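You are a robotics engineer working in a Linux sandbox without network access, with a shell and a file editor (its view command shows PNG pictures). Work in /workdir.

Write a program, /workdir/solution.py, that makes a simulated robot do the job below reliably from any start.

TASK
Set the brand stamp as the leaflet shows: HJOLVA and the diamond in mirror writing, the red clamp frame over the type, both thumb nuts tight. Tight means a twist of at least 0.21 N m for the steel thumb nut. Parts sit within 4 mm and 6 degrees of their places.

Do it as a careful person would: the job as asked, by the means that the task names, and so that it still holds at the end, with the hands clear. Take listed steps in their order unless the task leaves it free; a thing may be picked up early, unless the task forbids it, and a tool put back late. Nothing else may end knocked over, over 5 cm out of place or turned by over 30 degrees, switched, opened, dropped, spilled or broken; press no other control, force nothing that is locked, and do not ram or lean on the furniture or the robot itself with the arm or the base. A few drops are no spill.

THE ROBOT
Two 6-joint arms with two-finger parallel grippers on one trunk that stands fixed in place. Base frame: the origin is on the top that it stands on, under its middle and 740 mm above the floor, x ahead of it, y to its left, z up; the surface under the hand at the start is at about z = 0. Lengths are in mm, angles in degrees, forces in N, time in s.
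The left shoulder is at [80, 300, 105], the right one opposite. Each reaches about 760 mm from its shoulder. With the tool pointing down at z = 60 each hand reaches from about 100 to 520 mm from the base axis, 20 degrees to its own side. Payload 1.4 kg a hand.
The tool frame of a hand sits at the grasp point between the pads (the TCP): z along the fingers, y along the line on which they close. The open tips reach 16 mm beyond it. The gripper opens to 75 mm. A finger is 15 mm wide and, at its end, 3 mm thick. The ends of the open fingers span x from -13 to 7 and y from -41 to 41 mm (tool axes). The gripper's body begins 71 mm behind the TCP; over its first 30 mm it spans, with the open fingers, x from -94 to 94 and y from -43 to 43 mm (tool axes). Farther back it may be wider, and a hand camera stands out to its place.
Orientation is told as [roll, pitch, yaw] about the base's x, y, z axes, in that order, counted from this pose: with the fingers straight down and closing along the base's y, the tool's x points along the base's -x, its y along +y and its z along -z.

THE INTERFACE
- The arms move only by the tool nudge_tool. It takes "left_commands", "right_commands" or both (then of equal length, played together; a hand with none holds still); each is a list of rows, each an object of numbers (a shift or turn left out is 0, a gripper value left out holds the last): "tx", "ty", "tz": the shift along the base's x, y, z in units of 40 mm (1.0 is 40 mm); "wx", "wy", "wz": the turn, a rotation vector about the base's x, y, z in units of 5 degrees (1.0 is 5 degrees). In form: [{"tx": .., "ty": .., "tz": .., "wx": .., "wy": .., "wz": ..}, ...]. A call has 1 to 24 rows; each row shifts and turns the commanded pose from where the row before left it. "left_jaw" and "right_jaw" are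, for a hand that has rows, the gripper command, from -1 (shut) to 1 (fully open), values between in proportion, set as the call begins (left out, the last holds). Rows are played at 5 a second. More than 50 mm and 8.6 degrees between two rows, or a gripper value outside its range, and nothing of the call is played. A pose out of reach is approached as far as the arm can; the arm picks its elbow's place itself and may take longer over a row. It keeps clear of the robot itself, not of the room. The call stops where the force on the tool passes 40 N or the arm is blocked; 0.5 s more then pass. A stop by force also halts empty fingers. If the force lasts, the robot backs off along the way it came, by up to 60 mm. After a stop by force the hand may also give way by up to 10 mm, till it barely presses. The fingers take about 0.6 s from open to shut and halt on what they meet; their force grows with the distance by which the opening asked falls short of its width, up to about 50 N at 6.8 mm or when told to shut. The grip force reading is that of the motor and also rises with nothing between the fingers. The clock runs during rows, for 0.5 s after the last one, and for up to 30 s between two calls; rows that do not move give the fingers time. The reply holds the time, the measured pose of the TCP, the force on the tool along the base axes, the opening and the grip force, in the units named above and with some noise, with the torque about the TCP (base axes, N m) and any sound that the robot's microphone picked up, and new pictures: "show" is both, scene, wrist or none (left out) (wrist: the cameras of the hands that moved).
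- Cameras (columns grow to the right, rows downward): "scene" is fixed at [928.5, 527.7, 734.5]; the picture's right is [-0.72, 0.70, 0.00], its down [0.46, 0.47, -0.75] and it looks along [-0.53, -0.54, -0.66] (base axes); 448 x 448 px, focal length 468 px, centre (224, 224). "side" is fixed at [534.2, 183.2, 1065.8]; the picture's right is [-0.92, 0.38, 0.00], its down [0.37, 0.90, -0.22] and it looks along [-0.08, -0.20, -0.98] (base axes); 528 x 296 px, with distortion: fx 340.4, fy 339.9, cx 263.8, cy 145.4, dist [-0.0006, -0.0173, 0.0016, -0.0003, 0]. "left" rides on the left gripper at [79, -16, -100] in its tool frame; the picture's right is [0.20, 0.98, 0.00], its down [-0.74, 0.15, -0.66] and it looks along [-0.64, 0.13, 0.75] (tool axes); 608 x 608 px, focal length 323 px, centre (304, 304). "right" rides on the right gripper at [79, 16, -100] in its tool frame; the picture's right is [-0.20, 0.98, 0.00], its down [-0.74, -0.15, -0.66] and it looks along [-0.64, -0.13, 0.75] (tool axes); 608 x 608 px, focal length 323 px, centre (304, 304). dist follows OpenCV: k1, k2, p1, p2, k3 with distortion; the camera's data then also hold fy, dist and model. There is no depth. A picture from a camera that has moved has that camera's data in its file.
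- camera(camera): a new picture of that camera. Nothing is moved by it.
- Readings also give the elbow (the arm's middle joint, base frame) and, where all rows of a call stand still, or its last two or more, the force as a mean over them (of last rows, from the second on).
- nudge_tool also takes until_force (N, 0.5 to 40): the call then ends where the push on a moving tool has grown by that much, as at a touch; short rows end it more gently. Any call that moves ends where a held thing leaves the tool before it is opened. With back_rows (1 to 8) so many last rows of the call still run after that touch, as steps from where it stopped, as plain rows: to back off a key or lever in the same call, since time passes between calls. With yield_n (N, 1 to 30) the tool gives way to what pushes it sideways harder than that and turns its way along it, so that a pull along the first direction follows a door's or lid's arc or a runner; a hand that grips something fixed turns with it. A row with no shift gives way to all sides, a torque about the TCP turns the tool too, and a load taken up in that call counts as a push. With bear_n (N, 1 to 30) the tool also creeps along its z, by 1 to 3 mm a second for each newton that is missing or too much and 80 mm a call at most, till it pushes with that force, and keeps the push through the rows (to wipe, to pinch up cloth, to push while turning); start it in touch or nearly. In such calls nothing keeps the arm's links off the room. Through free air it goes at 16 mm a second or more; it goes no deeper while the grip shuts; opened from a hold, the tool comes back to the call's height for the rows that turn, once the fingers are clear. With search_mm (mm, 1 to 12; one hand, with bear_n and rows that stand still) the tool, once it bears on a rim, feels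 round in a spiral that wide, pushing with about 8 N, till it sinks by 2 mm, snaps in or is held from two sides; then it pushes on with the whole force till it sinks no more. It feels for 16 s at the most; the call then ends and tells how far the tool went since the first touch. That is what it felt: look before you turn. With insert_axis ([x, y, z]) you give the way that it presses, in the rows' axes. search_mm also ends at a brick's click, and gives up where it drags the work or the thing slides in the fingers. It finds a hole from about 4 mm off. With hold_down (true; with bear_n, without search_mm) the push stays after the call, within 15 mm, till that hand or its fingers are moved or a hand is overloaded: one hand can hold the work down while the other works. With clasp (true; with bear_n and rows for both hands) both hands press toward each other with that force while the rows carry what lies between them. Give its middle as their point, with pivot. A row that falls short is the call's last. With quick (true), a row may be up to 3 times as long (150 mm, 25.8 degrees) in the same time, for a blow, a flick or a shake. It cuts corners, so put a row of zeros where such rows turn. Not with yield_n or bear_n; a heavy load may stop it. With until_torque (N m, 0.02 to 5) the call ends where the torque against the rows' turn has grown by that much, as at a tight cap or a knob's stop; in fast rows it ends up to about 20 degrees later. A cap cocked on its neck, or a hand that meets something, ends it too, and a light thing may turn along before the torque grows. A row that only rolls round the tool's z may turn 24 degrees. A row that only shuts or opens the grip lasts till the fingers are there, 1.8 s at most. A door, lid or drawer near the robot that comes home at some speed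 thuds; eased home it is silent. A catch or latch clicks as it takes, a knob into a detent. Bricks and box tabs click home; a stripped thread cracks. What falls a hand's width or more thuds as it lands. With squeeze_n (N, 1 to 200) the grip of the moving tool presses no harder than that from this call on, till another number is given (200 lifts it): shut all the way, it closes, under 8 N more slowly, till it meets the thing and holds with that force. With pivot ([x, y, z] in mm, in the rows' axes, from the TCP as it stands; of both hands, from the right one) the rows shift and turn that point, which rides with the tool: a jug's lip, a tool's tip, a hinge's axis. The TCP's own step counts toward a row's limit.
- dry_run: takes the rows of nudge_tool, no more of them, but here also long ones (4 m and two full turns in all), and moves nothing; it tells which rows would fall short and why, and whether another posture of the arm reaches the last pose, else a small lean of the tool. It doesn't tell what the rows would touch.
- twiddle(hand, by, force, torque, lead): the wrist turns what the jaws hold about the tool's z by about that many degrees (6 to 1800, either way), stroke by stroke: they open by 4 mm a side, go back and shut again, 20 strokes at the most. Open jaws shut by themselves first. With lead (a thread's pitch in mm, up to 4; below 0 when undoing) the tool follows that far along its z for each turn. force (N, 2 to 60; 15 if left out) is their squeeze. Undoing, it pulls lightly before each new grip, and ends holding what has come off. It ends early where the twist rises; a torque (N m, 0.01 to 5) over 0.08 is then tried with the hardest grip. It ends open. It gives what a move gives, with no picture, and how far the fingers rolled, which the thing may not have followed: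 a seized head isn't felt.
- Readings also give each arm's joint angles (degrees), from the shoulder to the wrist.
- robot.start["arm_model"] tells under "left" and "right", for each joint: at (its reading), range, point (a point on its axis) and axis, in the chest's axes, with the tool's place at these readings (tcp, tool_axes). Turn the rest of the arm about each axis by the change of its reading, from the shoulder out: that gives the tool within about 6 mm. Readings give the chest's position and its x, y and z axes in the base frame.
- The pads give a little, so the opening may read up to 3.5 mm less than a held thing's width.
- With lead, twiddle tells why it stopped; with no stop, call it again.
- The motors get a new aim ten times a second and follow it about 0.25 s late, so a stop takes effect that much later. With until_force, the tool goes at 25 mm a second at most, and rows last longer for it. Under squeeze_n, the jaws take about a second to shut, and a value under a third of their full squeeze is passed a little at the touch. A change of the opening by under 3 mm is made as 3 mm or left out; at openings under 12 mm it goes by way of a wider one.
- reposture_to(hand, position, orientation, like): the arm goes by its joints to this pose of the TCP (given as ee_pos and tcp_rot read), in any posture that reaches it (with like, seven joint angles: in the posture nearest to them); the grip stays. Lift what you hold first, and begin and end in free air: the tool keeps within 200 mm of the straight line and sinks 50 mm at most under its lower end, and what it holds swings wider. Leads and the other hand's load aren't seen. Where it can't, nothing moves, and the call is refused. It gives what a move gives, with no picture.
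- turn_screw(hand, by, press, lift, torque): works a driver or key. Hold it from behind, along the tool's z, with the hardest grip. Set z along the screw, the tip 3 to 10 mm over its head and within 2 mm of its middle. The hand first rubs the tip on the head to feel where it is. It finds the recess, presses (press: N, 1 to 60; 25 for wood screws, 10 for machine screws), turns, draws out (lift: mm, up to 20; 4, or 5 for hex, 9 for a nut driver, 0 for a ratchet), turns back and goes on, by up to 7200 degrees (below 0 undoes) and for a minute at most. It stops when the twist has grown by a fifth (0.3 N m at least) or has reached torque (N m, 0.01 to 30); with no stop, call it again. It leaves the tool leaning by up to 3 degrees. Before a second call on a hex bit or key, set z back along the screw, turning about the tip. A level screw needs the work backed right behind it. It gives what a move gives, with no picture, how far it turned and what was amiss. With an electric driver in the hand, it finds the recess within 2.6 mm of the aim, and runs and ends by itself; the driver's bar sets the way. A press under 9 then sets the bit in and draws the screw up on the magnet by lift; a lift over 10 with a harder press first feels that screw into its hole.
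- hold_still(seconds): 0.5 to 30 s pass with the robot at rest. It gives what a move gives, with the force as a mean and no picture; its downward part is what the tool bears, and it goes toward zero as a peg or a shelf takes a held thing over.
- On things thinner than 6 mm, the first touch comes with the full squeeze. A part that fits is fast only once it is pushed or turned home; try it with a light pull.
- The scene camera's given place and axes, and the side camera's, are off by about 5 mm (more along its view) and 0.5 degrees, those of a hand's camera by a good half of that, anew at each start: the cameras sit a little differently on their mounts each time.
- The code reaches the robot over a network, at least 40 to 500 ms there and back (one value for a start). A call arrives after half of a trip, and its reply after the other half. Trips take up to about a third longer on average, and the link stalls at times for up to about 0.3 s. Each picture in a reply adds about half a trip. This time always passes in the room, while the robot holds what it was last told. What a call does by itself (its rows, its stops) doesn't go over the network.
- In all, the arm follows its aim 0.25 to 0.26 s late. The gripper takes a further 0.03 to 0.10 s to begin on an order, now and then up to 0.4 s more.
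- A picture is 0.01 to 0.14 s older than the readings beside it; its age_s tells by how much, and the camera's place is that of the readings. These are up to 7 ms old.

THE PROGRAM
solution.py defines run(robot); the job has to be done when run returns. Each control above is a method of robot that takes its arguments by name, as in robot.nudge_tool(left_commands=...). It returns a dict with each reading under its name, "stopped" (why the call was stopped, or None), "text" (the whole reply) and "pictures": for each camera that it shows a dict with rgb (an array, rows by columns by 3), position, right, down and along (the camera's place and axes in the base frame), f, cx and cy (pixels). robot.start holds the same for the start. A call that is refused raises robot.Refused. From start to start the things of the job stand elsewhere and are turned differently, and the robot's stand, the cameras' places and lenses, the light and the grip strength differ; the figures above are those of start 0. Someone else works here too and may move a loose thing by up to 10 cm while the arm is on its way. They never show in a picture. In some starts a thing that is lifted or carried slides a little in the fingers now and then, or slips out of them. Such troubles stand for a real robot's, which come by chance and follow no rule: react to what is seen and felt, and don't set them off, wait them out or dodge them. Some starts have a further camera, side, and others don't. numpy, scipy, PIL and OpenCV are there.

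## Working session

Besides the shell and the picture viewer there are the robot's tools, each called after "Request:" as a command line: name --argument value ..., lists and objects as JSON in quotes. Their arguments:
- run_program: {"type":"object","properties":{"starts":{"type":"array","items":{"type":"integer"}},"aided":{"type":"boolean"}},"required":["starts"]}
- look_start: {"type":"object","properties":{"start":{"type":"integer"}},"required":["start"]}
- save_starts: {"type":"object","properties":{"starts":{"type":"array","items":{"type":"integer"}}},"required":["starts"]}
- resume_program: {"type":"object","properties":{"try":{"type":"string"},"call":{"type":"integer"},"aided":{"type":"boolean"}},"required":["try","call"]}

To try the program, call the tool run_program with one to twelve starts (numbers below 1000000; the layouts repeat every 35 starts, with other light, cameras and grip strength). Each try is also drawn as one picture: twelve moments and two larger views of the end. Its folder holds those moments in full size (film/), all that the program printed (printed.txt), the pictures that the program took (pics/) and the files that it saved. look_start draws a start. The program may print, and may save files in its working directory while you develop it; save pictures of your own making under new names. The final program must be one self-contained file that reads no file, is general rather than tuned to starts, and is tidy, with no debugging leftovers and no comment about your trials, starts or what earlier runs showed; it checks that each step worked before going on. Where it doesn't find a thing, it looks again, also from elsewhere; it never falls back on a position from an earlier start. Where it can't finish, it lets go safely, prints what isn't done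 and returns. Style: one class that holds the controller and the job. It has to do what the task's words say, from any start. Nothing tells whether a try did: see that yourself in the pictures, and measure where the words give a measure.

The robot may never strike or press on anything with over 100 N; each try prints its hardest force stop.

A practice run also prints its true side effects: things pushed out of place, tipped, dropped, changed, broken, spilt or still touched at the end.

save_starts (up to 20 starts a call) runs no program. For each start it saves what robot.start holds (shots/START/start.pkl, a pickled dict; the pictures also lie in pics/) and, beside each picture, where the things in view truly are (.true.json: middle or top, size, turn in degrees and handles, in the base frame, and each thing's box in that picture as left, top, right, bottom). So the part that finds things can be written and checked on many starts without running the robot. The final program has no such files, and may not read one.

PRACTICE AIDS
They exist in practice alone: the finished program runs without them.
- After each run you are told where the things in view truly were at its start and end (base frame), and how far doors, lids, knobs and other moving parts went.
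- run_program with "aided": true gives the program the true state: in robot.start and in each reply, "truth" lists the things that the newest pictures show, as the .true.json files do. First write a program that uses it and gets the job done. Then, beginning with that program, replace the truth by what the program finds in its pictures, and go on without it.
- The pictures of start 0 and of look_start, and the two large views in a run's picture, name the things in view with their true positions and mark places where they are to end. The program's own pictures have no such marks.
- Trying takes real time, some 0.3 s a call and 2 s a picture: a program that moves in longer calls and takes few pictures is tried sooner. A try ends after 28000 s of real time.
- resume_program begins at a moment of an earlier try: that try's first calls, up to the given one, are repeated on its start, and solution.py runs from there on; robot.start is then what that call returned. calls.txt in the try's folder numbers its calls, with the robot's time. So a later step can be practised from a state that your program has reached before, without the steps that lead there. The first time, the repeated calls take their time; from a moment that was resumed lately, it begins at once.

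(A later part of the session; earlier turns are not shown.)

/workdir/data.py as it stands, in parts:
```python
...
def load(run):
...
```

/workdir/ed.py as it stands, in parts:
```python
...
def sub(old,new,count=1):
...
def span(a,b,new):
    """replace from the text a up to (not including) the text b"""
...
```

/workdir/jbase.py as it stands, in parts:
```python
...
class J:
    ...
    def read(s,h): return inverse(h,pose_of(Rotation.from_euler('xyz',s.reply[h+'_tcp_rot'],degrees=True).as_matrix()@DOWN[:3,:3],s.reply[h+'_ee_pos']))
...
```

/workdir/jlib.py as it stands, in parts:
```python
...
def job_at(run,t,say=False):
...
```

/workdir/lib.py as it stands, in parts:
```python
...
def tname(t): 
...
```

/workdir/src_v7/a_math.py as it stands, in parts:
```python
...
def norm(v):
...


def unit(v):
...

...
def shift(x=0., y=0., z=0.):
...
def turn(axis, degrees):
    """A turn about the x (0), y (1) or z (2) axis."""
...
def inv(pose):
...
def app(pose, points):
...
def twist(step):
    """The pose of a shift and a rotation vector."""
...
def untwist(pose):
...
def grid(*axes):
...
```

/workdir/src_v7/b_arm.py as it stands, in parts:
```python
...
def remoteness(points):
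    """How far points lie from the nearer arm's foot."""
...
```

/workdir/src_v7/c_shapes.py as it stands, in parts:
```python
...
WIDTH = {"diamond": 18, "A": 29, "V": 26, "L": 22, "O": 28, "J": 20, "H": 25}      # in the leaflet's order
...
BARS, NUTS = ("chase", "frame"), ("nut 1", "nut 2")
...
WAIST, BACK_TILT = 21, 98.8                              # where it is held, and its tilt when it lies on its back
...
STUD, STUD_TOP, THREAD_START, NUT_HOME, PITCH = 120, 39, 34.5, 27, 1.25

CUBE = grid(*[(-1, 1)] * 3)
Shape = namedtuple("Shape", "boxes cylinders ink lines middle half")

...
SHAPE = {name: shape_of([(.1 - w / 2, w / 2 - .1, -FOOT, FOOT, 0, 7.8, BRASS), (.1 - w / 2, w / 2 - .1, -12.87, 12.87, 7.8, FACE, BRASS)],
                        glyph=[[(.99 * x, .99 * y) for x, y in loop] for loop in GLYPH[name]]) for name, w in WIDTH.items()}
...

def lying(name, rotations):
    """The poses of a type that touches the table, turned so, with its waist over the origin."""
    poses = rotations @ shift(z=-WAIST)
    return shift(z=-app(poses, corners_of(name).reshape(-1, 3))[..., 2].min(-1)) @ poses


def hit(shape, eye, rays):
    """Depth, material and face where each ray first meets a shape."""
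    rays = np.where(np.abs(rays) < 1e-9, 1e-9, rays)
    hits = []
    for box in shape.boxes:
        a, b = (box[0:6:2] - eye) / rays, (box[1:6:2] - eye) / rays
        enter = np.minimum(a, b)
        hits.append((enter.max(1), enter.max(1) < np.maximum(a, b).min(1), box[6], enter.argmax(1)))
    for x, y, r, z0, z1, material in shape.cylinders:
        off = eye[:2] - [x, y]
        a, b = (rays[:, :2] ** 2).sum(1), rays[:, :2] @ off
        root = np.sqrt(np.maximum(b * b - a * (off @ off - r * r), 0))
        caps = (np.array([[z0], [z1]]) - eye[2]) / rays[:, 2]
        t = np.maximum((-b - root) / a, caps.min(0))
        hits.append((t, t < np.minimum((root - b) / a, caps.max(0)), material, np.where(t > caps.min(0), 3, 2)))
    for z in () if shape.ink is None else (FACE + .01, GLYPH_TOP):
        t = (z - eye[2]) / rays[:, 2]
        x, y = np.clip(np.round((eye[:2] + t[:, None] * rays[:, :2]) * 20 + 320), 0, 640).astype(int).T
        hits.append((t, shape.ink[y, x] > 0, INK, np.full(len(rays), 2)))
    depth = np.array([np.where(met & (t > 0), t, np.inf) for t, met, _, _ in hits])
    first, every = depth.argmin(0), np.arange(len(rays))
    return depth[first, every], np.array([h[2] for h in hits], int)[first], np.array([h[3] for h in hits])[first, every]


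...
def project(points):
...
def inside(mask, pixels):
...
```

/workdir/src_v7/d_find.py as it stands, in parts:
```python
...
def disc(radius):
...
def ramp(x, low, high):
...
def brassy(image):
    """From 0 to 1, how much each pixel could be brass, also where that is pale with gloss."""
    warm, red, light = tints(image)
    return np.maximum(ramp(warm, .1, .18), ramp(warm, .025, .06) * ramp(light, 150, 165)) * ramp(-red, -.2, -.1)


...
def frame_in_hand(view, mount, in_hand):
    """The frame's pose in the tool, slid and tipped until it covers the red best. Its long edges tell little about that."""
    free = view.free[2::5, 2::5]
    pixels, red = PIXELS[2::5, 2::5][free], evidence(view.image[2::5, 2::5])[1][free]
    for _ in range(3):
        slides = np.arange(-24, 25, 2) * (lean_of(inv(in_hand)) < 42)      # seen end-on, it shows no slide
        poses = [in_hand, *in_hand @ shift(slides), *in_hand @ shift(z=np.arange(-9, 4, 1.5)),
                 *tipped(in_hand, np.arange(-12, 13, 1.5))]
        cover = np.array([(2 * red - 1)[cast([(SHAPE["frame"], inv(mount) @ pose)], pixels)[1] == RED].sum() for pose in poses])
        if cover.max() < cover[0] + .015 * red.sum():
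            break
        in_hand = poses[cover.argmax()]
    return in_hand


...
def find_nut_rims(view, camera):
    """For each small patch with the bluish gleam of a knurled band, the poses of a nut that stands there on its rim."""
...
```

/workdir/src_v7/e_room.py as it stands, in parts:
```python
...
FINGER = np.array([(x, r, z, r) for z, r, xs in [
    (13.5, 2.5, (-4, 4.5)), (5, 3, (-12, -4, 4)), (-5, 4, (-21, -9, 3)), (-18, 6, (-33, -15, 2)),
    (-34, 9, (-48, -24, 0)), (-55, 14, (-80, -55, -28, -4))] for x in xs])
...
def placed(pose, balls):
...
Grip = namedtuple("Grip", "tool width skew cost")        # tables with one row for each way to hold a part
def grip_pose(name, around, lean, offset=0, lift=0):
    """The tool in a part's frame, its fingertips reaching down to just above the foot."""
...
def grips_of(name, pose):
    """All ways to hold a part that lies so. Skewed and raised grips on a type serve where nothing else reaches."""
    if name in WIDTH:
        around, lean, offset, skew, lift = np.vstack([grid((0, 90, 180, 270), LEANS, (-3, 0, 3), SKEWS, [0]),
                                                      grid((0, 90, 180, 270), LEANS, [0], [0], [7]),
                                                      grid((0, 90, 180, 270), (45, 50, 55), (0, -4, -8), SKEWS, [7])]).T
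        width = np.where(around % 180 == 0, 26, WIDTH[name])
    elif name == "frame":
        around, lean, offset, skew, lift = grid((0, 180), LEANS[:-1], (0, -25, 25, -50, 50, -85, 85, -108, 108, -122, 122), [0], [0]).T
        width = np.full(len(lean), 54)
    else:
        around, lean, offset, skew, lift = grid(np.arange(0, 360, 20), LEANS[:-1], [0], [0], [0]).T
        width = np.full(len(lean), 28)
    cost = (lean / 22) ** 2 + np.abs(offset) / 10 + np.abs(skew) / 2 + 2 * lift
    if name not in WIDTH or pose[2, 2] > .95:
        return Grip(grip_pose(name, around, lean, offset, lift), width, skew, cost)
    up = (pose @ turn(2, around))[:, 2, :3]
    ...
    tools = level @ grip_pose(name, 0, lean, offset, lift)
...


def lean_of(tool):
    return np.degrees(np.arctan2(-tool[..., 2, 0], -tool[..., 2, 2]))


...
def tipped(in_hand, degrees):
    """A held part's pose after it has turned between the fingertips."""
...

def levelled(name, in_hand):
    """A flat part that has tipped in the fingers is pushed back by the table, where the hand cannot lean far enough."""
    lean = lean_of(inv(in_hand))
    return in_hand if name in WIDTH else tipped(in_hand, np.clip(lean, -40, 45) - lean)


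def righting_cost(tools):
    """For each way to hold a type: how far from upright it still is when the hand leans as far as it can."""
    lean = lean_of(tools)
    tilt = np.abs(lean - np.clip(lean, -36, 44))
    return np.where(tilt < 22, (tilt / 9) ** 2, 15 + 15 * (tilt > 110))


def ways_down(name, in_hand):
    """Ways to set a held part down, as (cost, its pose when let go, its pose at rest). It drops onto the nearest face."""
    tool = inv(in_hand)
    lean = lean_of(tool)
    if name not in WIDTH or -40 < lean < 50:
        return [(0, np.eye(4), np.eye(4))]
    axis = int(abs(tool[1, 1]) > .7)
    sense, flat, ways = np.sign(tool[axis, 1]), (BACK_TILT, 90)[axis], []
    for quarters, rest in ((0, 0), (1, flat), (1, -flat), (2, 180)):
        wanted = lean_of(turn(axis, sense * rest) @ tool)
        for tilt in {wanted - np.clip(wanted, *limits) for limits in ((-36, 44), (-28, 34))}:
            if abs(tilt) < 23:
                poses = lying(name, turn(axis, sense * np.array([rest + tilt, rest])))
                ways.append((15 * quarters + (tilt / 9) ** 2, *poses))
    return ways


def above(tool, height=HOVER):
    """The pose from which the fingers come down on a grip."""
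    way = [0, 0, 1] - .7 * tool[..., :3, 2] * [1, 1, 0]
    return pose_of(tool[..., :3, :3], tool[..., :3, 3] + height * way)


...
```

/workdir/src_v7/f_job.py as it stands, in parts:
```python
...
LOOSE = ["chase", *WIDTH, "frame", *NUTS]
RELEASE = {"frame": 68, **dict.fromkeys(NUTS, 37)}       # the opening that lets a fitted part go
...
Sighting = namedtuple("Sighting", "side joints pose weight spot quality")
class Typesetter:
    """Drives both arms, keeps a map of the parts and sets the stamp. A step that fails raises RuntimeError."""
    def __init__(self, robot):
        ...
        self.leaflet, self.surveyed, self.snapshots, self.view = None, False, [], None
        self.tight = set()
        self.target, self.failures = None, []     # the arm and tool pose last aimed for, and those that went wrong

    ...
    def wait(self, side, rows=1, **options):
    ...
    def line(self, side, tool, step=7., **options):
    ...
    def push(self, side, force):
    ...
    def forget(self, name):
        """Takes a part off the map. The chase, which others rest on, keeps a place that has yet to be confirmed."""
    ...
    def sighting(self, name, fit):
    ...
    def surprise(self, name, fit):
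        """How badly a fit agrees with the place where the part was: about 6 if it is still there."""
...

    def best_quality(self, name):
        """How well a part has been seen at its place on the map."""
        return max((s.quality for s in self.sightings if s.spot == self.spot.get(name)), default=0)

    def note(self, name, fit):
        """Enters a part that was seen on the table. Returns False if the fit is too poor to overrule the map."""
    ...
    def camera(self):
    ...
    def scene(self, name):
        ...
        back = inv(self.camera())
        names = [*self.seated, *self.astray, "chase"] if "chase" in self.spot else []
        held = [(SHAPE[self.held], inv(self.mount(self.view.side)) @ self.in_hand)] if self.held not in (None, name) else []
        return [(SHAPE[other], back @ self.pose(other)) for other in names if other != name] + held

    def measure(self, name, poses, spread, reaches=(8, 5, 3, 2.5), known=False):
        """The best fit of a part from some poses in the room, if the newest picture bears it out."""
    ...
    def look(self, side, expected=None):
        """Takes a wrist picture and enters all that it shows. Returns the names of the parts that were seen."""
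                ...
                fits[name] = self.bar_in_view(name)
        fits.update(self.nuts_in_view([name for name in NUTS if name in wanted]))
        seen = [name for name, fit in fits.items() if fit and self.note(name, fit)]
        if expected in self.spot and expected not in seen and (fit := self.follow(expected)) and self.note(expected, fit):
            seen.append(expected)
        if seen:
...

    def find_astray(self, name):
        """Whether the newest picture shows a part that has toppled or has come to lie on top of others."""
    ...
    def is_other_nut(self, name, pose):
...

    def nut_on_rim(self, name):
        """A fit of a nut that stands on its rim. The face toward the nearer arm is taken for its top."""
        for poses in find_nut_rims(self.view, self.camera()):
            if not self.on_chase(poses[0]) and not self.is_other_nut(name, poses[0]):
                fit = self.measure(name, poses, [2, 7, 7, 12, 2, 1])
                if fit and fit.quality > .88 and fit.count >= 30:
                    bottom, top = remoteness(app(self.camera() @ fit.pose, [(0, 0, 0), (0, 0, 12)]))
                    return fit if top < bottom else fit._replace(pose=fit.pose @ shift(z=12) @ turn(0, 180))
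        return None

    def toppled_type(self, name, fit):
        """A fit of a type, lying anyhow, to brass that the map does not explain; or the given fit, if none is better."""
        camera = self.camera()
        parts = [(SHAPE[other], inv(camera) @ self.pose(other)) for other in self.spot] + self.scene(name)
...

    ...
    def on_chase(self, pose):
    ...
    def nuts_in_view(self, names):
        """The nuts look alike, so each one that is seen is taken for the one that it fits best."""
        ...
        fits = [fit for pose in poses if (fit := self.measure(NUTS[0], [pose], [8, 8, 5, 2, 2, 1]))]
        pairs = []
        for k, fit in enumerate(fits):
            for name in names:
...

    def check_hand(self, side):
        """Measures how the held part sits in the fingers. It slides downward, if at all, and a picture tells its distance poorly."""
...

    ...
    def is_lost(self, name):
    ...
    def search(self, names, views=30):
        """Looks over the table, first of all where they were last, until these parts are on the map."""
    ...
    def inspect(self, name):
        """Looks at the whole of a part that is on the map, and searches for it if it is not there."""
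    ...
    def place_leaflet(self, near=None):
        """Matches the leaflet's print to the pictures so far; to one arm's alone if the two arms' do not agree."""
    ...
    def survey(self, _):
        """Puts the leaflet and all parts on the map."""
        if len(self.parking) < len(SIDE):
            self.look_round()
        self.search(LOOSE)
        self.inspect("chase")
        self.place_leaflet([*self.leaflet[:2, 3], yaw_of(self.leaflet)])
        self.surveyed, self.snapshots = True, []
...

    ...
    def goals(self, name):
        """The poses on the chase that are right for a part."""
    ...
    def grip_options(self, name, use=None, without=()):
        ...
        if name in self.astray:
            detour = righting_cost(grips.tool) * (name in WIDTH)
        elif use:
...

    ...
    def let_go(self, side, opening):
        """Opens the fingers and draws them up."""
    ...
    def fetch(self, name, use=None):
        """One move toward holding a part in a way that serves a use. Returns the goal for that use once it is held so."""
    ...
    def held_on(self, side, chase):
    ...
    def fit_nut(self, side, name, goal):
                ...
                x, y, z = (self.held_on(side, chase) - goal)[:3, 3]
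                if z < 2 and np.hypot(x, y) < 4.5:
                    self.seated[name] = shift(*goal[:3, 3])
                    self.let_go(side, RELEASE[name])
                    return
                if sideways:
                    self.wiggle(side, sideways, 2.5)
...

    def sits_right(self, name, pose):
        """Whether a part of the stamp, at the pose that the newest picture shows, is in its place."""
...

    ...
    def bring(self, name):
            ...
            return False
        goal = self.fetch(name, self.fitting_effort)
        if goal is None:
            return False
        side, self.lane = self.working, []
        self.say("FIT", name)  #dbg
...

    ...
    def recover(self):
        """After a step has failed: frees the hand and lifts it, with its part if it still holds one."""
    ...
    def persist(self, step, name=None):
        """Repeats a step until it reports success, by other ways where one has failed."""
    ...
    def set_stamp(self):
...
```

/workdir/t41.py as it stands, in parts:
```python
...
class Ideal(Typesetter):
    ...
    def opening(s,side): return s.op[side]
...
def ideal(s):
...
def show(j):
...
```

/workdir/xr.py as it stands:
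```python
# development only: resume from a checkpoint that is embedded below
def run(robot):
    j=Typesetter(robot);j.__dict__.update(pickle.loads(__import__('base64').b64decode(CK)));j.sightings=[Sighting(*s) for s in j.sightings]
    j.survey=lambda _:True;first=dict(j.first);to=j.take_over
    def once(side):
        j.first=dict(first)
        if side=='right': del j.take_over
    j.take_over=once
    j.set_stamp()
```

```bash
cd /workdir && cat ed.py ck.py build.py; cat t41.py | head -80
```

```text
import glob
def sub(old,new,count=1):
    hits=[f for f in sorted(glob.glob('/workdir/src/*.py')) if old in open(f).read()]
    assert len(hits)==1,(len(hits),old[:80])
    s=open(hits[0]).read();assert count==0 or s.count(old)==count,(s.count(old),old[:80])
    open(hits[0],'w').write(s.replace(old,new))
def span(a,b,new):
    """replace from the text a up to (not including) the text b"""
    hits=[f for f in sorted(glob.glob('/workdir/src/*.py')) if a in open(f).read()]
    assert len(hits)==1,(len(hits),a[:80])
    s=open(hits[0]).read();assert s.count(a)==1,a;i=s.index(a);j=s.index(b,i+1) if b else len(s)
    open(hits[0],'w').write(s[:i]+new+s[j:])
import sys,base64,os
run,n=sys.argv[1],int(sys.argv[2])
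open('/workdir/xck.py','w').write('CK=%r\n'%base64.b64encode(open(f'/workdir/runs/{run}/c{n:04d}.pkl','rb').read()))
os.system('cd /workdir; python3 build.py xck.py xr.py '+' '.join(sys.argv[3:]))
import glob,sys,re
src=''.join(open(f).read() for f in sorted(glob.glob('/workdir/src/[a-f]_*.py')))
if 'final' in sys.argv: src=''.join(l for l in src.splitlines(True) if not l.rstrip().endswith('#dbg'))
else: src+='\n'+open('/workdir/src/g_dbg.py').read()
for f in sys.argv[1:]:
    if f.endswith('.py'): src+='\n'+open(f).read()
open('/workdir/solution.py','w').write(src);compile(src,'s','exec');print(len(src.splitlines()),'lines')
# ideal-world run of the whole planning logic
__name__='x';exec(open('/workdir/t26.py').read())
import traceback
class Ideal(Typesetter):
    def say(s,*a):
        if a[0].split()[0] in('PLAN','RELAY','RAKE','DRAG','TROUBLE','STROKE'): s.out.append(a)
    def checkpoint(s,n): pass
    def audit(s): pass
    def joints(s,side): return s.goal[side]
    def play(s,side,aims,opening=None,**k):
        s.aim[side]=aims[-1]
        if opening is not None: s.op[side]=max(opening,s.w)if opening==0 else opening
    def opening(s,side): return s.op[side]
    def settle(s,*a): pass
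    def look(s,side,e=None): return list(s.spot)+list(s.astray)
    def inspect(s,n): pass
    def search(s,n): pass
    def confirm_chase(s,side,p): return s.pose("chase")
    def survey(s,_): return True
    def restate_aim(s,side): pass
    def take_over(s,side): pass
    def take(s,side,name,grip,op):
        s.w=grip.width-.4
        try: return Typesetter.take(s,side,name,grip,op)
        finally: s.w=7.5
    def hover(s,side,goal,h,asides=((0,0),)): return Typesetter.hover(s,side,goal,h,asides)
    def chase_near(s,p): return s.pose('chase')
    def check_seats(s,*a): s.in_doubt=False
    def press_home(s,*a): pass
    def tighten(s,n): s.choose_stroke(n);s.tight.add(n);return True
def ideal(s):
    j=world(s);del j.tool,j.opening;j.__class__=Ideal;j.out=[];j.hand_checked=True;j.op=dict.fromkeys(SIDE,14);j.w=7.5;j.aim=dict(j.goal);j.trail={k:np.zeros(6) for k in SIDE}
    j.robot._r.dry_run=lambda **k:dict(text='');return j
def show(j):
    o=[]
    for a in j.out:
        if a[0]=='PLAN': o.append('%s%s:%s(%s)'%(a[1][0],a[1][-1]*(a[1] in NUTS),a[3][0],a[2]))
        elif a[0]=='RELAY': o[-1]+='>'
        elif a[0]=='STROKE': o.append('[%s%d %d]'%(a[3][0][0],a[3][1],a[3][2]-a[3][3]))
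        else: o.append('\n   '+' '.join(map(str,a)))
    return ' '.join(o)
if len(sys.argv)>1 and 't41' in sys.argv[0]:
  for s in eval(sys.argv[1]):
    j=ideal(s);t0=time.time()
    try: j.set_stamp()
    except Exception: traceback.print_exc()
    print(s,show(j),'%.0fs'%(time.time()-t0),flush=True)
```

```bash
cd /workdir && cat xr.py; cat > p22.py <<'E'
from ed import *
# pale brass
sub("""    return np.maximum(ramp(warm, .1, .18), ramp(warm, .025, .06) * ramp(light, 150, 165)) * ramp(-red, -.2, -.1)
""","""    return ramp(warm / np.interp(light, (80, 155), (.14, .042)), .7, 1.3) * ramp(-red, -.2, -.1)
""")
# phantoms
sub("""        names = [*self.seated, *self.astray, "chase"] if "chase" in self.spot else []
""","""        names = [*self.seated, *self.astray, "chase"] if "chase" in self.spot else []
        names += [other for other in WIDTH if other in self.spot and name in NUTS]
""")
sub("""        fits.update(self.nuts_in_view([name for name in NUTS if name in wanted]))
        seen = [name for name, fit in fits.items() if fit and self.note(name, fit)]
""","""        seen = [name for name, fit in fits.items() if fit and self.note(name, fit)]
        seen += [name for name, fit in self.nuts_in_view([nut for nut in NUTS if nut in wanted]) if self.note(name, fit)]
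""")
span("        pairs = []\n        for k, fit in enumerate(fits):","    def check_hand","""        pairs, taken = [], {}
        for k, fit in enumerate(fits):
            for name in names:
                moved = 20 if self.is_lost(name) else norm((self.camera() @ fit.pose - self.pose(name))[:2, 3])
                if moved < 130:
                    pairs.append((min(self.surprise(name, fit), 70 + moved), k, name))
        for _, k, name in sorted(pairs):
            if name not in taken and k not in taken.values():
                taken[name] = k
        return [(name, fits[k]) for name, k in taken.items()]

""")
sub("""    def best_quality(self, name):
        \"\"\"How well a part has been seen at its place on the map.\"\"\"
        return max((s.quality for s in self.sightings if s.spot == self.spot.get(name)), default=0)
""","""    def qualities(self, name):
        \"\"\"How good each sighting of a part at its place on the map has been.\"\"\"
        return [sighting.quality for sighting in self.sightings if sighting.spot == self.spot.get(name)]

    def best_quality(self, name):
        return max(self.qualities(name), default=0)
""")
sub("""        self.search(LOOSE)
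        self.inspect("chase")
        self.place_leaflet(""","""        for _ in range(3):
            self.search(LOOSE)
            for name in LOOSE:
                if len(self.qualities(name)) == 1:
                    self.inspect(name)
        self.inspect("chase")
        self.place_leaflet(""")
sub('''"""Puts the leaflet and all parts on the map."""''','''"""Puts the leaflet and all parts on the map. A part that has been seen only once gets a second look."""''')
# nuts: any side up
span("def lying(name, rotations):","def hit(",'''def waist(name):
    return WAIST if name in WIDTH else SHAPE[name].middle[2]


def lying(name, rotations):
    """The poses of a part that touches the table, turned so, with its waist over the origin."""
    poses = rotations @ shift(z=-waist(name))
    return shift(z=-app(poses, SHAPE[name].lines.reshape(-1, 3))[..., 2].min(-1)) @ poses


''')
span("    if name not in WIDTH or pose[2, 2] > .95:","def lean_of",'''    if name == "frame" or pose[2, 2] > (.7 if name in NUTS else .95):
        return Grip(grip_pose(name, around, lean, offset, lift), width, skew, cost)
    up = (pose @ turn(2, around))[:, 2, :3]
    level = shift(z=waist(name)) @ turn(1, np.degrees(np.arctan2(up[:, 0], up[:, 2]))) @ shift(z=-waist(name))
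    tools = turn(2, around) @ level @ grip_pose(name, 0, lean, offset, lift)
    if name in WIDTH:
        x, _, z, radius = np.moveaxis(placed(tools, FINGER), -1, 0)
        cost += 3 * (around % 180 == 0) * ((np.abs(x) - radius < WIDTH[name] / 2) & (np.abs(z - 4) - radius < 4)).any(-1)
    return Grip(tools, width, skew, np.where(skew == 0, cost + (up[:, 1] / .2) ** 4, np.inf))


''')
span("def levelled(name, in_hand):","def above(",'''def levelled(name, in_hand):
    """A frame that has tipped in the fingers is pushed back by the table, where the hand cannot lean far enough."""
    lean = lean_of(inv(in_hand))
    return tipped(in_hand, np.clip(lean, -40, 45) - lean) if name == "frame" else in_hand


def righting_cost(tools):
    """For each way to hold a part: how far from upright it still is when the hand leans as far as it can."""
    lean = lean_of(tools)
    tilt = np.abs(lean - np.clip(lean, -36, 44))
    return np.where(tilt < 22, (tilt / 9) ** 2, 15 + 15 * (tilt > 110))


def tipping_effort(side, name, tools):
    """For each way to hold a nut, what it costs to stand it on its rim so, and its pose with the other face for its top."""
    tilt = 90 - np.maximum(44 - lean_of(tools), 36 + lean_of(tools))
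    return np.where(tilt < 10, 0., np.inf), np.broadcast_to(shift(z=12) @ turn(0, 180), tools.shape)


def ways_down(name, in_hand):
    """Ways to set a held part down, as (cost, its pose when let go, its pose at rest). It drops onto the nearest face."""
    tool = inv(in_hand)
    if name == "frame" or -40 < lean_of(tool) < 50:
        return [(0, np.eye(4), np.eye(4))]
    axis = unit(tool[:3, 1] * [1, 1, 0]).round(0 if name in WIDTH else 9)
    flat, ways = BACK_TILT if name in WIDTH and axis[0] else 90, []
    for quarters, rest in ((0, 0), (1, flat), (1, -flat), (2, 180)):
        wanted = lean_of(twist([0, 0, 0, *rest * axis]) @ tool)
        for tilt in {wanted - np.clip(wanted, *limits) for limits in ((-36, 44), (-28, 34))}:
            if abs(tilt) < (23 if name in WIDTH else 14 if quarters == 1 else 42):
                ways.append((15 * quarters + (tilt / 9) ** 2, *lying(name, twist(np.outer([rest + tilt, rest], [0, 0, 0, *axis])))))
    return ways


''')
sub("detour = righting_cost(grips.tool) * (name in WIDTH)",'detour = righting_cost(grips.tool) * (name != "frame")')
sub("""        self.tight = set()
""","""        self.tight, self.upturned = set(), set()
""")
sub("""                if z < 2 and np.hypot(x, y) < 4.5:
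                    self.seated[name] = shift(*goal[:3, 3])
                    self.let_go(side, RELEASE[name])
                    return
""","""                if z < 2 and np.hypot(x, y) < 4.5:
                    return self.leave_on_thread(side, name, chase)
""")
sub("""    def sits_right(self""","""    def leave_on_thread(self, side, name, chase):
        \"\"\"Lets go of a nut if the start of the thread bears it. The wrong way up, it slides down over the thread.\"\"\"
        self.push(side, [0, 0, -6])
        self.wait(side, 2)
        self.say("  borne", untwist(self.held_on(side, chase)))  #dbg
        if self.held_on(side, chase)[2, 3] < THREAD_START - 5.5:
            self.upturned.add(name)
            self.line(side, shift(z=25) @ self.tool(side), 3)
            raise RuntimeError(f"the {name} is the wrong way up")
        self.seated[name] = shift(self.stud[name], 0, THREAD_START)
        self.let_go(side, RELEASE[name])

    def sits_right(self""")
sub("""        goal = self.fetch(name, self.fitting_effort)
        if goal is None:
            return False
""","""        goal = self.fetch(name, tipping_effort if name in self.upturned else self.fitting_effort)
        if goal is None:
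            return False
        if name in self.upturned:
            self.upturned.remove(name)
            self.in_hand, self.regrip = self.in_hand @ goal, True
            return False
""")
span("    def nut_on_rim(self, name):","    def toppled_type",'''    def nut_on_rim(self, name):
        """A fit of a nut that stands on its rim. If its top is not known, the face toward the nearer arm is taken for it."""
        for poses in find_nut_rims(self.view, self.camera()):
            if not self.on_chase(poses[0]) and not self.is_other_nut(name, poses[0]):
                fit = self.measure(name, poses, [2, 7, 7, 12, 2, 1])
                if fit and fit.quality > .88 and fit.count >= 30:
                    pose = self.camera() @ fit.pose
                    bottom, top = remoteness(app(pose, [(0, 0, 0), (0, 0, 12)]))
                    right = self.astray[name][:3, 2] @ pose[:3, 2] > 0 if name in self.astray else top < bottom
                    return fit if right else fit._replace(pose=fit.pose @ OVER)
        return None

''')
sub("np.broadcast_to(shift(z=12) @ turn(0, 180), tools.shape)","np.broadcast_to(OVER, tools.shape)")
sub("""
CUBE = grid(""","""OVER = shift(z=12) @ turn(0, 180)                        # turns a nut onto its other face

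CUBE = grid(""")
E
python3 p22.py && python3 build.py
```

```text
# development only: resume from a checkpoint that is embedded below
def run(robot):
    j=Typesetter(robot);j.__dict__.update(pickle.loads(__import__('base64').b64decode(CK)));j.sightings=[Sighting(*s) for s in j.sightings]
    j.survey=lambda _:True;first=dict(j.first);to=j.take_over
    def once(side):
        j.first=dict(first)
        if side=='right': del j.take_over
    j.take_over=once
    j.set_stamp()
2444 lines
```

```bash
cd /workdir && export OMP_NUM_THREADS=1 OPENBLAS_NUM_THREADS=1 && cat > xr.py <<'E'
# development only: resume from a checkpoint that is embedded below
def run(robot):
    j=Typesetter(robot);j.__dict__.update(pickle.loads(__import__('base64').b64decode(CK)));j.sightings=[Sighting(*s) for s in j.sightings]
    def assemble():
        if j.working and (j.held and j.opening(j.working)<15): j.recover()
        todo=[n for n in LOOSE[1:] if n not in j.seated or n in NUTS and n not in j.tight]
        for name in todo:
            if name in NUTS and not j.stud:
                j.search(NUTS);along=[(inv(j.pose("chase"))@j.pose(n))[0,3] for n in NUTS]
                j.stud=dict(zip(NUTS,(-STUD,STUD) if along[0]<along[1] else (STUD,-STUD)))
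            j.persist(j.set_up_to,name)
    j.assemble=assemble
    j.set_stamp()
E
cat > t80.py <<'E'
# ideal-world flip of a nut on all layouts
import sys;A=sys.argv[1:];sys.argv=['x']
exec(open('/workdir/t41.py').read())
for s in eval(A[0]):
    j=ideal(s);t0=time.time()
    for n in list(WIDTH): j.forget(n);j.seated[n]=j.goals(n)[0]
    j.forget('frame');j.seated['frame']=j.goals('frame')[0];j.stud=dict(zip(NUTS,(-STUD,STUD)))
    try:
        j.persist(j.draw_chase,'chase')
        for n in NUTS:
            j.upturned.add(n);j.persist(j.set_up_to,n)
    except Exception: traceback.print_exc()
    print(s,show(j),'%.0fs'%(time.time()-t0),flush=True)
    if len(A)>1:
        for a in j.out: print(*a)
E
python3 t80.py "[1]" v; python3 t80.py "[2,4,5,6,7,10,11]"
```

```text
1 n1:l(6.2)> n1:r(6.7)> n1:l(3.5) [l10 176] n2:l(5.8)> n2:r(6.5)> n2:r(3.0) [r10 176] 3s
PLAN nut 1 6.2 left [ -1.4   7.7  17.8 -31.3 -37.3 -75.6] 0.0 52.0 True
RELAY nut 1 [ 281.   125.8   15.7  -23.8 -134.8  116.9] -36
PLAN nut 1 6.7 right [ -2.  -11.6  13.8  39.   32.8 -94.2] 0.0 52.0 False
RELAY nut 1 [279.1  90.2   2.2  -5.7   8.2 -89.8] -36
PLAN nut 1 3.5 left [ -2.9  -2.4  18.9   7.  -19.2  39.6] 0.0 52.0 True
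STROKE nut 1 16.6 ['left', 10, np.int64(512), np.int64(336)]
PLAN nut 2 5.8 left [   3.9    6.7   17.8  -46.7  -27.  -112.7] 0.0 52.0 True
RELAY nut 2 [ 223.    65.1   15.7   -0.  -114.2   84.5] -36
PLAN nut 2 6.5 right [  5.9 -10.2  13.8  23.5  40.7 -56.8] 0.0 52.0 False
RELAY nut 2 [250.5 -60.8   2.2  -7.8  -4.5   0. ] -36
PLAN nut 2 3.0 right [ -2.9  -2.4  18.9   7.  -19.2  39.6] 0.0 52.0 True
STROKE nut 2 17.3 ['right', 10, np.int64(576), np.int64(400)]
2 n1:l(5.7)> n1:r(6.4)> n1:l(3.4) [l10 176] n2:l(4.8)> n2:r(6.4)> n2:r(3.0) [r10 176] 3s
4 n1:l(6.0)> n1:r(6.4)> n1:l(3.3) [l10 176] n2:l(4.8)> n2:r(6.4)> n2:r(3.0) [r10 176] 4s
5 n1:l(7.7)> n1:r(6.7)> n1:l(3.4) [l10 176] n2:l(4.9)> n2:r(6.3)> n2:r(3.2) [r20 144] 3s
6 n1:l(5.5)> n1:r(7.3)> n1:l(3.4) [l10 176] n2:l(5.2)> n2:r(6.5)> n2:r(3.0) [r10 176] 3s
7 n1:l(7.1)> n1:r(6.8)> n1:l(3.3) [l10 176] n2:r(5.5)> n2:l(6.6)> n2:l(3.0) [l10 176] 3s
10 n1:l(9.2)> n1:r(7.0)> n1:r(3.0) [l10 176] n2:r(4.9)> n2:l(6.4)> n2:l(3.1) [l20 152] 4s
11 n1:l(10.4)> n1:l(5.4)> n1:r(6.5)> n1:r(2.9) [r10 176] n2:r(6.1)> n2:l(6.4)> n2:l(2.9) [l10 176] 13s
```

```bash
cd /workdir && python3 ck.py 028_start45 773 && sed -n 770,776p runs/028_start45/calls.txt | cut -c1-150
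```

```text
2460 lines
770 1449.5 s nudge_tool
771 1450.7 s nudge_tool
772 1451.7 s nudge_tool
773 1453.3 s nudge_tool
774 1454.3 s nudge_tool
775 1455.5 s nudge_tool
776 1458.8 s nudge_tool
```

Request:
resume_program --try "028_start45" --call 773 --aided true

```text
start 45: the program crashed; ended at 1456 s after 2 calls; force stops 0; side effects: none; picture: runs/029_start45/film.png
truly, at the start (base frame, mm): stamp chase middle [306.0, 83.0, 20.0], turned -10.0 degrees; diamond type middle [609.0, 161.0, 18.0], turned -134.0 degrees; letter a type middle [491.0, 114.0, 18.0], turned -154.0 degrees; letter v type middle [123.0, -9.0, 18.0], turned 56.0 degrees; letter l type middle [662.0, 88.0, 18.0], turned -136.0 degrees; letter o type middle [406.0, -121.0, 18.0], turned 29.0 degrees; letter j type middle [467.0, 197.0, 18.0], turned -175.0 degrees; letter h type middle [113.0, 86.0, 18.0], turned -18.0 degrees; clamp frame middle [376.0, -34.0, 5.0], turned -1.0 degrees; steel thumb nut middle [297.0, 187.0, 6.0], turned -18.0 degrees; steel thumb nut middle [461.0, -179.0, 6.0], turned -131.0 degrees; leaflet middle [478.0, 340.0, 133.0], turned -4.0 degrees
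truly, at the end (base frame, mm): stamp chase middle [306.0, 83.0, 20.0], turned -10.0 degrees; diamond type middle [231.0, 96.0, 28.0], turned 170.0 degrees; letter a type middle [254.0, 92.0, 28.0], turned -10.0 degrees; letter v type middle [281.0, 87.0, 28.0], turned -10.0 degrees; letter l type middle [305.0, 83.0, 28.0], turned -10.0 degrees; letter o type middle [329.0, 79.0, 28.0], turned 170.0 degrees; letter j type middle [353.0, 75.0, 28.0], turned -10.0 degrees; letter h type middle [375.0, 71.0, 28.0], turned 170.0 degrees; clamp frame middle [306.0, 83.0, 23.0], turned -10.0 degrees; steel thumb nut middle [246.0, 179.0, 6.0], turned 19.0 degrees; steel thumb nut middle [424.0, 62.0, 33.0], turned -109.0 degrees; leaflet middle [478.0, 340.0, 133.0], turned -4.0 degrees
Traceback (most recent call last):
  File "solution.py", line 2460, in run
    j.set_stamp()
    ~~~~~~~~~~~^^
  File "solution.py", line 2396, in set_stamp
    work()
    ~~~~^^
  File "solution.py", line 2458, in assemble
    j.persist(j.set_up_to,name)
    ~~~~~~~~~^^^^^^^^^^^^^^^^^^
  File "solution.py", line 2355, in persist
    self.checkpoint(name)  #dbg
    ~~~~~~~~~~~~~~~^^^^^^
  File "solution.py", line 2437, in _checkpoint
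    pickle.dump({k:([tuple(s) for s in v] if k=='sightings' else v) for k,v in self.__dict__.items() if k not in('robot','reply','view','tr')},open('c%04d.pkl'%self.robot.n,'wb'))
    ~~~~~~~~~~~^^^^^^^^^^^^^^^^^^^^^^^^^^^^^^^^^^^^^^^^^^^^^^^^^^^^^^^^^^^^^^^^^^^^^^^^^^^^^^^^^^^^^^^^^^^^^^^^^^^^^^^^^^^^^^^^^^^^^^^^^^^^^^^^^^^^^^^^^^^^^^^^^^^^^^^^^^^^^^^^^^^^
AttributeError: Can't get local object 'run.<locals>.assemble'
```

```bash
cd /workdir && sed -i 's/    def assemble():/    def assemble(_):/; s/    j.assemble=assemble/    Typesetter.assemble=assemble/' xr.py && cat xr.py && python3 ck.py 028_start45 773
```

```text
# development only: resume from a checkpoint that is embedded below
def run(robot):
    j=Typesetter(robot);j.__dict__.update(pickle.loads(__import__('base64').b64decode(CK)));j.sightings=[Sighting(*s) for s in j.sightings]
    def assemble(_):
        if j.working and (j.held and j.opening(j.working)<15): j.recover()
        todo=[n for n in LOOSE[1:] if n not in j.seated or n in NUTS and n not in j.tight]
        for name in todo:
            if name in NUTS and not j.stud:
                j.search(NUTS);along=[(inv(j.pose("chase"))@j.pose(n))[0,3] for n in NUTS]
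                j.stud=dict(zip(NUTS,(-STUD,STUD) if along[0]<along[1] else (STUD,-STUD)))
            j.persist(j.set_up_to,name)
    Typesetter.assemble=assemble
    j.set_stamp()
2460 lines
```

Request:
resume_program --try "028_start45" --call 773 --aided true

```text
start 45: the program ran to its end; ended at 1932 s after 228 calls; force stops 0; side effects: none; picture: runs/030_start45/film.png
truly, at the start (base frame, mm): stamp chase middle [306.0, 83.0, 20.0], turned -10.0 degrees; diamond type middle [609.0, 161.0, 18.0], turned -134.0 degrees; letter a type middle [491.0, 114.0, 18.0], turned -154.0 degrees; letter v type middle [123.0, -9.0, 18.0], turned 56.0 degrees; letter l type middle [662.0, 88.0, 18.0], turned -136.0 degrees; letter o type middle [406.0, -121.0, 18.0], turned 29.0 degrees; letter j type middle [467.0, 197.0, 18.0], turned -175.0 degrees; letter h type middle [113.0, 86.0, 18.0], turned -18.0 degrees; clamp frame middle [376.0, -34.0, 5.0], turned -1.0 degrees; steel thumb nut middle [297.0, 187.0, 6.0], turned -18.0 degrees; steel thumb nut middle [461.0, -179.0, 6.0], turned -131.0 degrees; leaflet middle [478.0, 340.0, 133.0], turned -4.0 degrees
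truly, at the end (base frame, mm): stamp chase middle [306.0, 83.0, 20.0], turned -10.0 degrees; diamond type middle [231.0, 96.0, 28.0], turned 170.0 degrees; letter a type middle [254.0, 92.0, 28.0], turned -10.0 degrees; letter v type middle [281.0, 87.0, 28.0], turned -10.0 degrees; letter l type middle [305.0, 83.0, 28.0], turned -10.0 degrees; letter o type middle [329.0, 79.0, 28.0], turned 170.0 degrees; letter j type middle [353.0, 75.0, 28.0], turned -10.0 degrees; letter h type middle [375.0, 71.0, 28.0], turned 170.0 degrees; clamp frame middle [306.0, 83.0, 23.0], turned -10.0 degrees; steel thumb nut middle [187.0, 103.0, 33.0], turned 7.0 degrees; steel thumb nut middle [424.0, 62.0, 33.0], turned -109.0 degrees; leaflet middle [478.0, 340.0, 133.0], turned -4.0 degrees
Trying again: the nut 2 is the wrong way up.
The stamp is set.
```

```bash
cd /workdir && grep -v -E "saw chase|no chase|  chase|stroke " runs/030_start45/log.txt | sed -n '/borne/,$p' | head -75 | cut -c1-140; python3 - <<'E'
import pickle,glob
S=set()
for f in sorted(glob.glob('/workdir/runs/030_start45/v*.pkl')):
    d=pickle.load(open(f,'rb'))
    for t in d.get('truth') or []:
        if 'nut' in t['name'] and str(t['centre']) not in S: S.add(str(t['centre']));print(round(d['t']),t['centre'],t['tilt'])
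E
```

```text
1506   borne [-121.2   -0.4   27.6    0.1    0.3  -60. ]
1508 TROUBLE the nut 2 is the wrong way up
1508 CHECKPOINT 36 nut 2
1511 RELAY nut 2 [250.   0.   0.   0.   0. -30.] 11
1522 look left
1522   in hand [-0.1  0.1 -0.5  0.3  0.5  0. ] q 0.86 n 35 ray 0.1
1537 look left
1537   saw nut 2 q 1.00 n 53 s 5 
1537 CHECKPOINT 50 nut 2
1537 PLAN nut 2 5.7 left [ -7.8   0.   17.8   0.  -45.    0. ] 0.0 52.0 True
1542 look left
1542   saw nut 2 q 0.98 n 53 s 9 
1546 look left
1546   saw nut 2 q 1.00 n 54 s 7 
1549   pre [ 0.3 -0.6 -1.2  0.1  0.2  0.2]
1550   shut 26.7
1553 CHECKPOINT 59 nut 2
1553 RELAY nut 2 [ 373.  -114.9   15.7   98.9   57.1  -84.5] -36
1561 look left
1561   in hand [ 1.  -0.4 -0.   0.2  0.9  0. ] q 0.97 n 33 ray 0.6
1575 look left
1575   astray nut 2 [ 370.1 -108.7   13.2   89.7   53.3  -89.8] tilt 90 q 0.94 n 18
1575 CHECKPOINT 71 nut 2
1575 PLAN nut 2 7.1 right [-11.7   0.   13.8 -68.8   0.  166.3] 0.0 52.0 False
1586 look right
1586   no nut 1 q 0.71 n 21 [0.8 1. ]
1586   astray nut 2 [ 371.  -105.9   14.1   90.9   53.5  -89.5] tilt 91 q 1.00 n 55
1590 look right
1590   astray nut 2 [ 372.9 -104.1   13.5   91.3   54.3  -88.5] tilt 92 q 0.96 n 55
1597   pre [-0.   1.1  0.7 -0.1 -0.1  0. ]
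1599   shut 26.7
1602 RELAY nut 2 [339.2 -59.5   2.2   2.3   8.7 -29.9] -36
1610 look right
1610   in hand [-1.   1.2 -0.9 -0.1  0.3  0. ] q 0.97 n 35 ray 1.0
1625 look right
1625   saw nut 2 q 1.00 n 50 s 2 
1625 CHECKPOINT 100 nut 2
1625 PLAN nut 2 3.1 right [ -1.9  -3.3  18.9  10.5 -18.1  59.4] 0.0 52.0 True
1633 look right
1633   saw nut 2 q 1.00 n 52 s 1 
1638 look right
1638   saw nut 2 q 0.96 n 52 s 11 
1641   pre [ 1.2 -0.  -0.2 -0.3  0.3  0.2]
1643   shut 27.0
1646 FIT nut 2
1650 look right
1650   in hand [ 0.6  0.3 -0.   0.6 -0.2  0. ] q 0.97 n 39 ray 2.3
1660   hover [-111.    -1.4   43.4   -0.1   -0.6   20.1]
1661   land  [-111.6   -3.9   39.    -0.5   -0.4   20.2]
1662   touch [-111.9   -3.9   38.7   -0.6   -0.4   20.3]
1665   hover [-119.4    1.4   44.    -0.    -0.2   19.9]
1668   land  [-119.8    0.4   34.6   -0.1   -0.2   19.9]
1669   touch [-120.1    0.2   34.3   -0.2   -0.1   19.9]
1671   borne [-120.4    0.1   33.7   -0.3   -0.2   19.9]
1676 look right
1676   seat nut 2 [ 1.2  3.4 -3.7 -0.1  2.3  0. ] ray 5.1
1676 STROKE nut 2 21.4 ['right', 20, np.int64(512), np.int64(368)]
1683 look right
1906   STOP the right arm was stopped: stopped in row 4 (right hand): the torque grew by the amount asked; the commanded pose is now the mea
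1917   twist 9.9 0.44 (-0.02)
1922 look right
1922   seat nut 2 [-0.8  0.8 -1.3 -0.1 -0.6  0.1] ray 1.7
1922 CHECKPOINT 223 None
1932 MAP {'chase': [305.6, 81.8, -9.8]}
1932 CAL left [-0.47, 0.14, -0.09, 1.35, 1.07, 1.08, 7.24, -0.94, -1.28, 0.21, -0.79, 1.16, -0.18, 6.12, -0.17, -0.09, -0.06]
1932 CAL right [0.18, 0.33, -0.1, -2.17, -0.77, -0.37, -7.28, -0.02, 3.2, -0.13, -0.68, 2.44, 0.53, -1.97, -0.24, 0.24, 0.1]
1932 SD [0.15, 0.09, 0.08, 0.07, 0.03, 0.2, 1.09, 1.09, 0.34, 0.05, 0.06, 0.42, 0.2, 0.14, 0.03, 0.13, 0.15, 0.15, 0.1, 0.11, 0.1, 0.04, 0.2
1460 [246.0, 179.0, 6.0] 180
1460 [424.0, 62.0, 33.0] 0
1482 [186.0, 105.0, 67.0] 179
1522 [247.0, 6.0, 67.0] 178
1561 [384.0, -95.0, 77.0] 100
1575 [366.0, -112.0, 14.0] 90
1610 [316.0, -44.0, 75.0] 8
1625 [338.0, -63.0, 6.0] 0
1650 [184.0, 103.0, 69.0] 0
1676 [187.0, 103.0, 41.0] 0
1922 [187.0, 103.0, 33.0] 0
```

```bash
cd /workdir && export OMP_NUM_THREADS=1 OPENBLAS_NUM_THREADS=1 && python3 - <<'E'
from ed import *
sub("< THREAD_START - 5.5:","< THREAD_START - 4:")
E
cat > t81.py <<'E'
# astray finder on all stored views in which the truth shows a toppled type
exec(open('/workdir/jlib.py').read())
np.set_printoptions(precision=1)
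import time
res=[]
for run in sorted(glob.glob('runs/0[2-9]*_*')):
    run=run[5:]
    if len(sys.argv)>1 and not any(a in run for a in sys.argv[1:]): continue
    cnt={}
    for f in sorted(glob.glob(f'runs/{run}/v*.pkl')):
        d=pickle.load(open(f,'rb'))
        for t in d['truth'] or []:
            n=tname(t)
            if n in WIDTH and t['tilt']>30 and d['held'] is None and t['centre'][2]<45:
                key=n,tuple(np.round(np.array(t['centre'])/8));cnt[key]=cnt.get(key,0)+1
                if cnt[key]>8: continue
                j=job_at(run,d['t']);c=np.array(t['centre']);p=app(inv(j.camera()),c);u=project(p)
                if norm(p)>330 or not inside(cv2.erode(np.uint8(np.pad(j.view.free,1)),disc(25))[1:-1,1:-1],u[None])[0]: cnt[key]-=1;continue
                j.spot.pop(n,None);j.seated.pop(n,None);ok=j.find_astray(n)
                e=norm(app(j.astray[n],[0,0,18])-c) if ok else np.nan;dt=abs(np.degrees(np.arccos(j.astray[n][2,2]))-t['tilt']) if ok else np.nan
                res.append((ok,e,dt));print(run,int(d['t']),n,t['tilt'],'d %d'%norm(p),'err %.1f tilt %.0f'%(e,dt),flush=True)
r=np.array(res,float);print(len(r),'found %.2f'%r[:,0].mean(),'good %.2f'%((r[:,1]<8)&(r[:,2]<12)).mean())
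E
time python3 t81.py > o1.txt; tail -1 o1.txt; grep -E "nan|tilt [0-9][0-9]|err [0-9][0-9]" o1.txt | head -50
```

```text
647 found 0.80 good 0.75
020_start0 730 O 90 d 167 err nan tilt nan
021_start2 307 V 90 d 281 err nan tilt nan
021_start2 332 V 90 d 164 err nan tilt nan
021_start3 831 J 99 d 160 err nan tilt nan
022_start24 640 H 99 d 319 err nan tilt nan
022_start24 646 H 99 d 245 err 4.9 tilt 74
022_start24 653 H 99 d 191 err 4.4 tilt 65
022_start24 658 H 99 d 156 err nan tilt nan
022_start24 740 H 99 d 266 err 5.2 tilt 71
024_start16 110 diamond 90 d 157 err nan tilt nan
024_start16 264 A 99 d 299 err nan tilt nan
024_start16 280 A 99 d 190 err nan tilt nan
024_start16 513 V 90 d 297 err nan tilt nan
024_start16 860 O 90 d 184 err nan tilt nan
024_start16 865 O 90 d 156 err nan tilt nan
024_start16 921 O 90 d 181 err nan tilt nan
024_start16 927 O 90 d 153 err nan tilt nan
024_start19 895 J 90 d 159 err nan tilt nan
024_start25 809 H 90 d 193 err nan tilt nan
024_start25 813 H 90 d 168 err nan tilt nan
024_start30 242 diamond 90 d 261 err nan tilt nan
024_start30 256 diamond 90 d 155 err nan tilt nan
024_start30 280 diamond 90 d 239 err 2.3 tilt 10
024_start30 302 diamond 90 d 191 err nan tilt nan
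024_start30 309 diamond 90 d 161 err nan tilt nan
024_start30 614 V 90 d 185 err nan tilt nan
024_start30 618 V 90 d 160 err nan tilt nan
024_start30 637 V 90 d 286 err nan tilt nan
024_start30 643 V 90 d 328 err nan tilt nan
024_start30 657 V 90 d 186 err nan tilt nan
024_start30 663 V 90 d 158 err nan tilt nan
024_start30 749 V 90 d 183 err nan tilt nan
024_start30 755 V 90 d 156 err nan tilt nan
024_start30 829 V 90 d 156 err nan tilt nan
024_start30 846 V 90 d 283 err nan tilt nan
024_start30 861 V 90 d 155 err nan tilt nan
024_start30 879 V 90 d 283 err nan tilt nan
024_start30 1129 V 90 d 195 err 1.3 tilt 84
024_start30 1193 V 90 d 159 err nan tilt nan
024_start31 543 V 99 d 191 err 5.7 tilt 75
024_start31 577 V 99 d 250 err 4.9 tilt 66
024_start31 586 V 99 d 161 err 4.7 tilt 72
024_start31 663 V 99 d 203 err 2.4 tilt 76
024_start31 670 V 99 d 174 err nan tilt nan
024_start31 977 O 90 d 161 err nan tilt nan
024_start31 1283 H 99 d 251 err nan tilt nan
024_start31 1301 H 99 d 163 err nan tilt nan
024_start31 1331 H 99 d 162 err nan tilt nan
024_start33 626 O 99 d 162 err nan tilt nan
025_start12 107 diamond 180 d 162 err 14.3 tilt 8
real	4m11.713s
user	3m49.072s
sys	0m11.978s
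```

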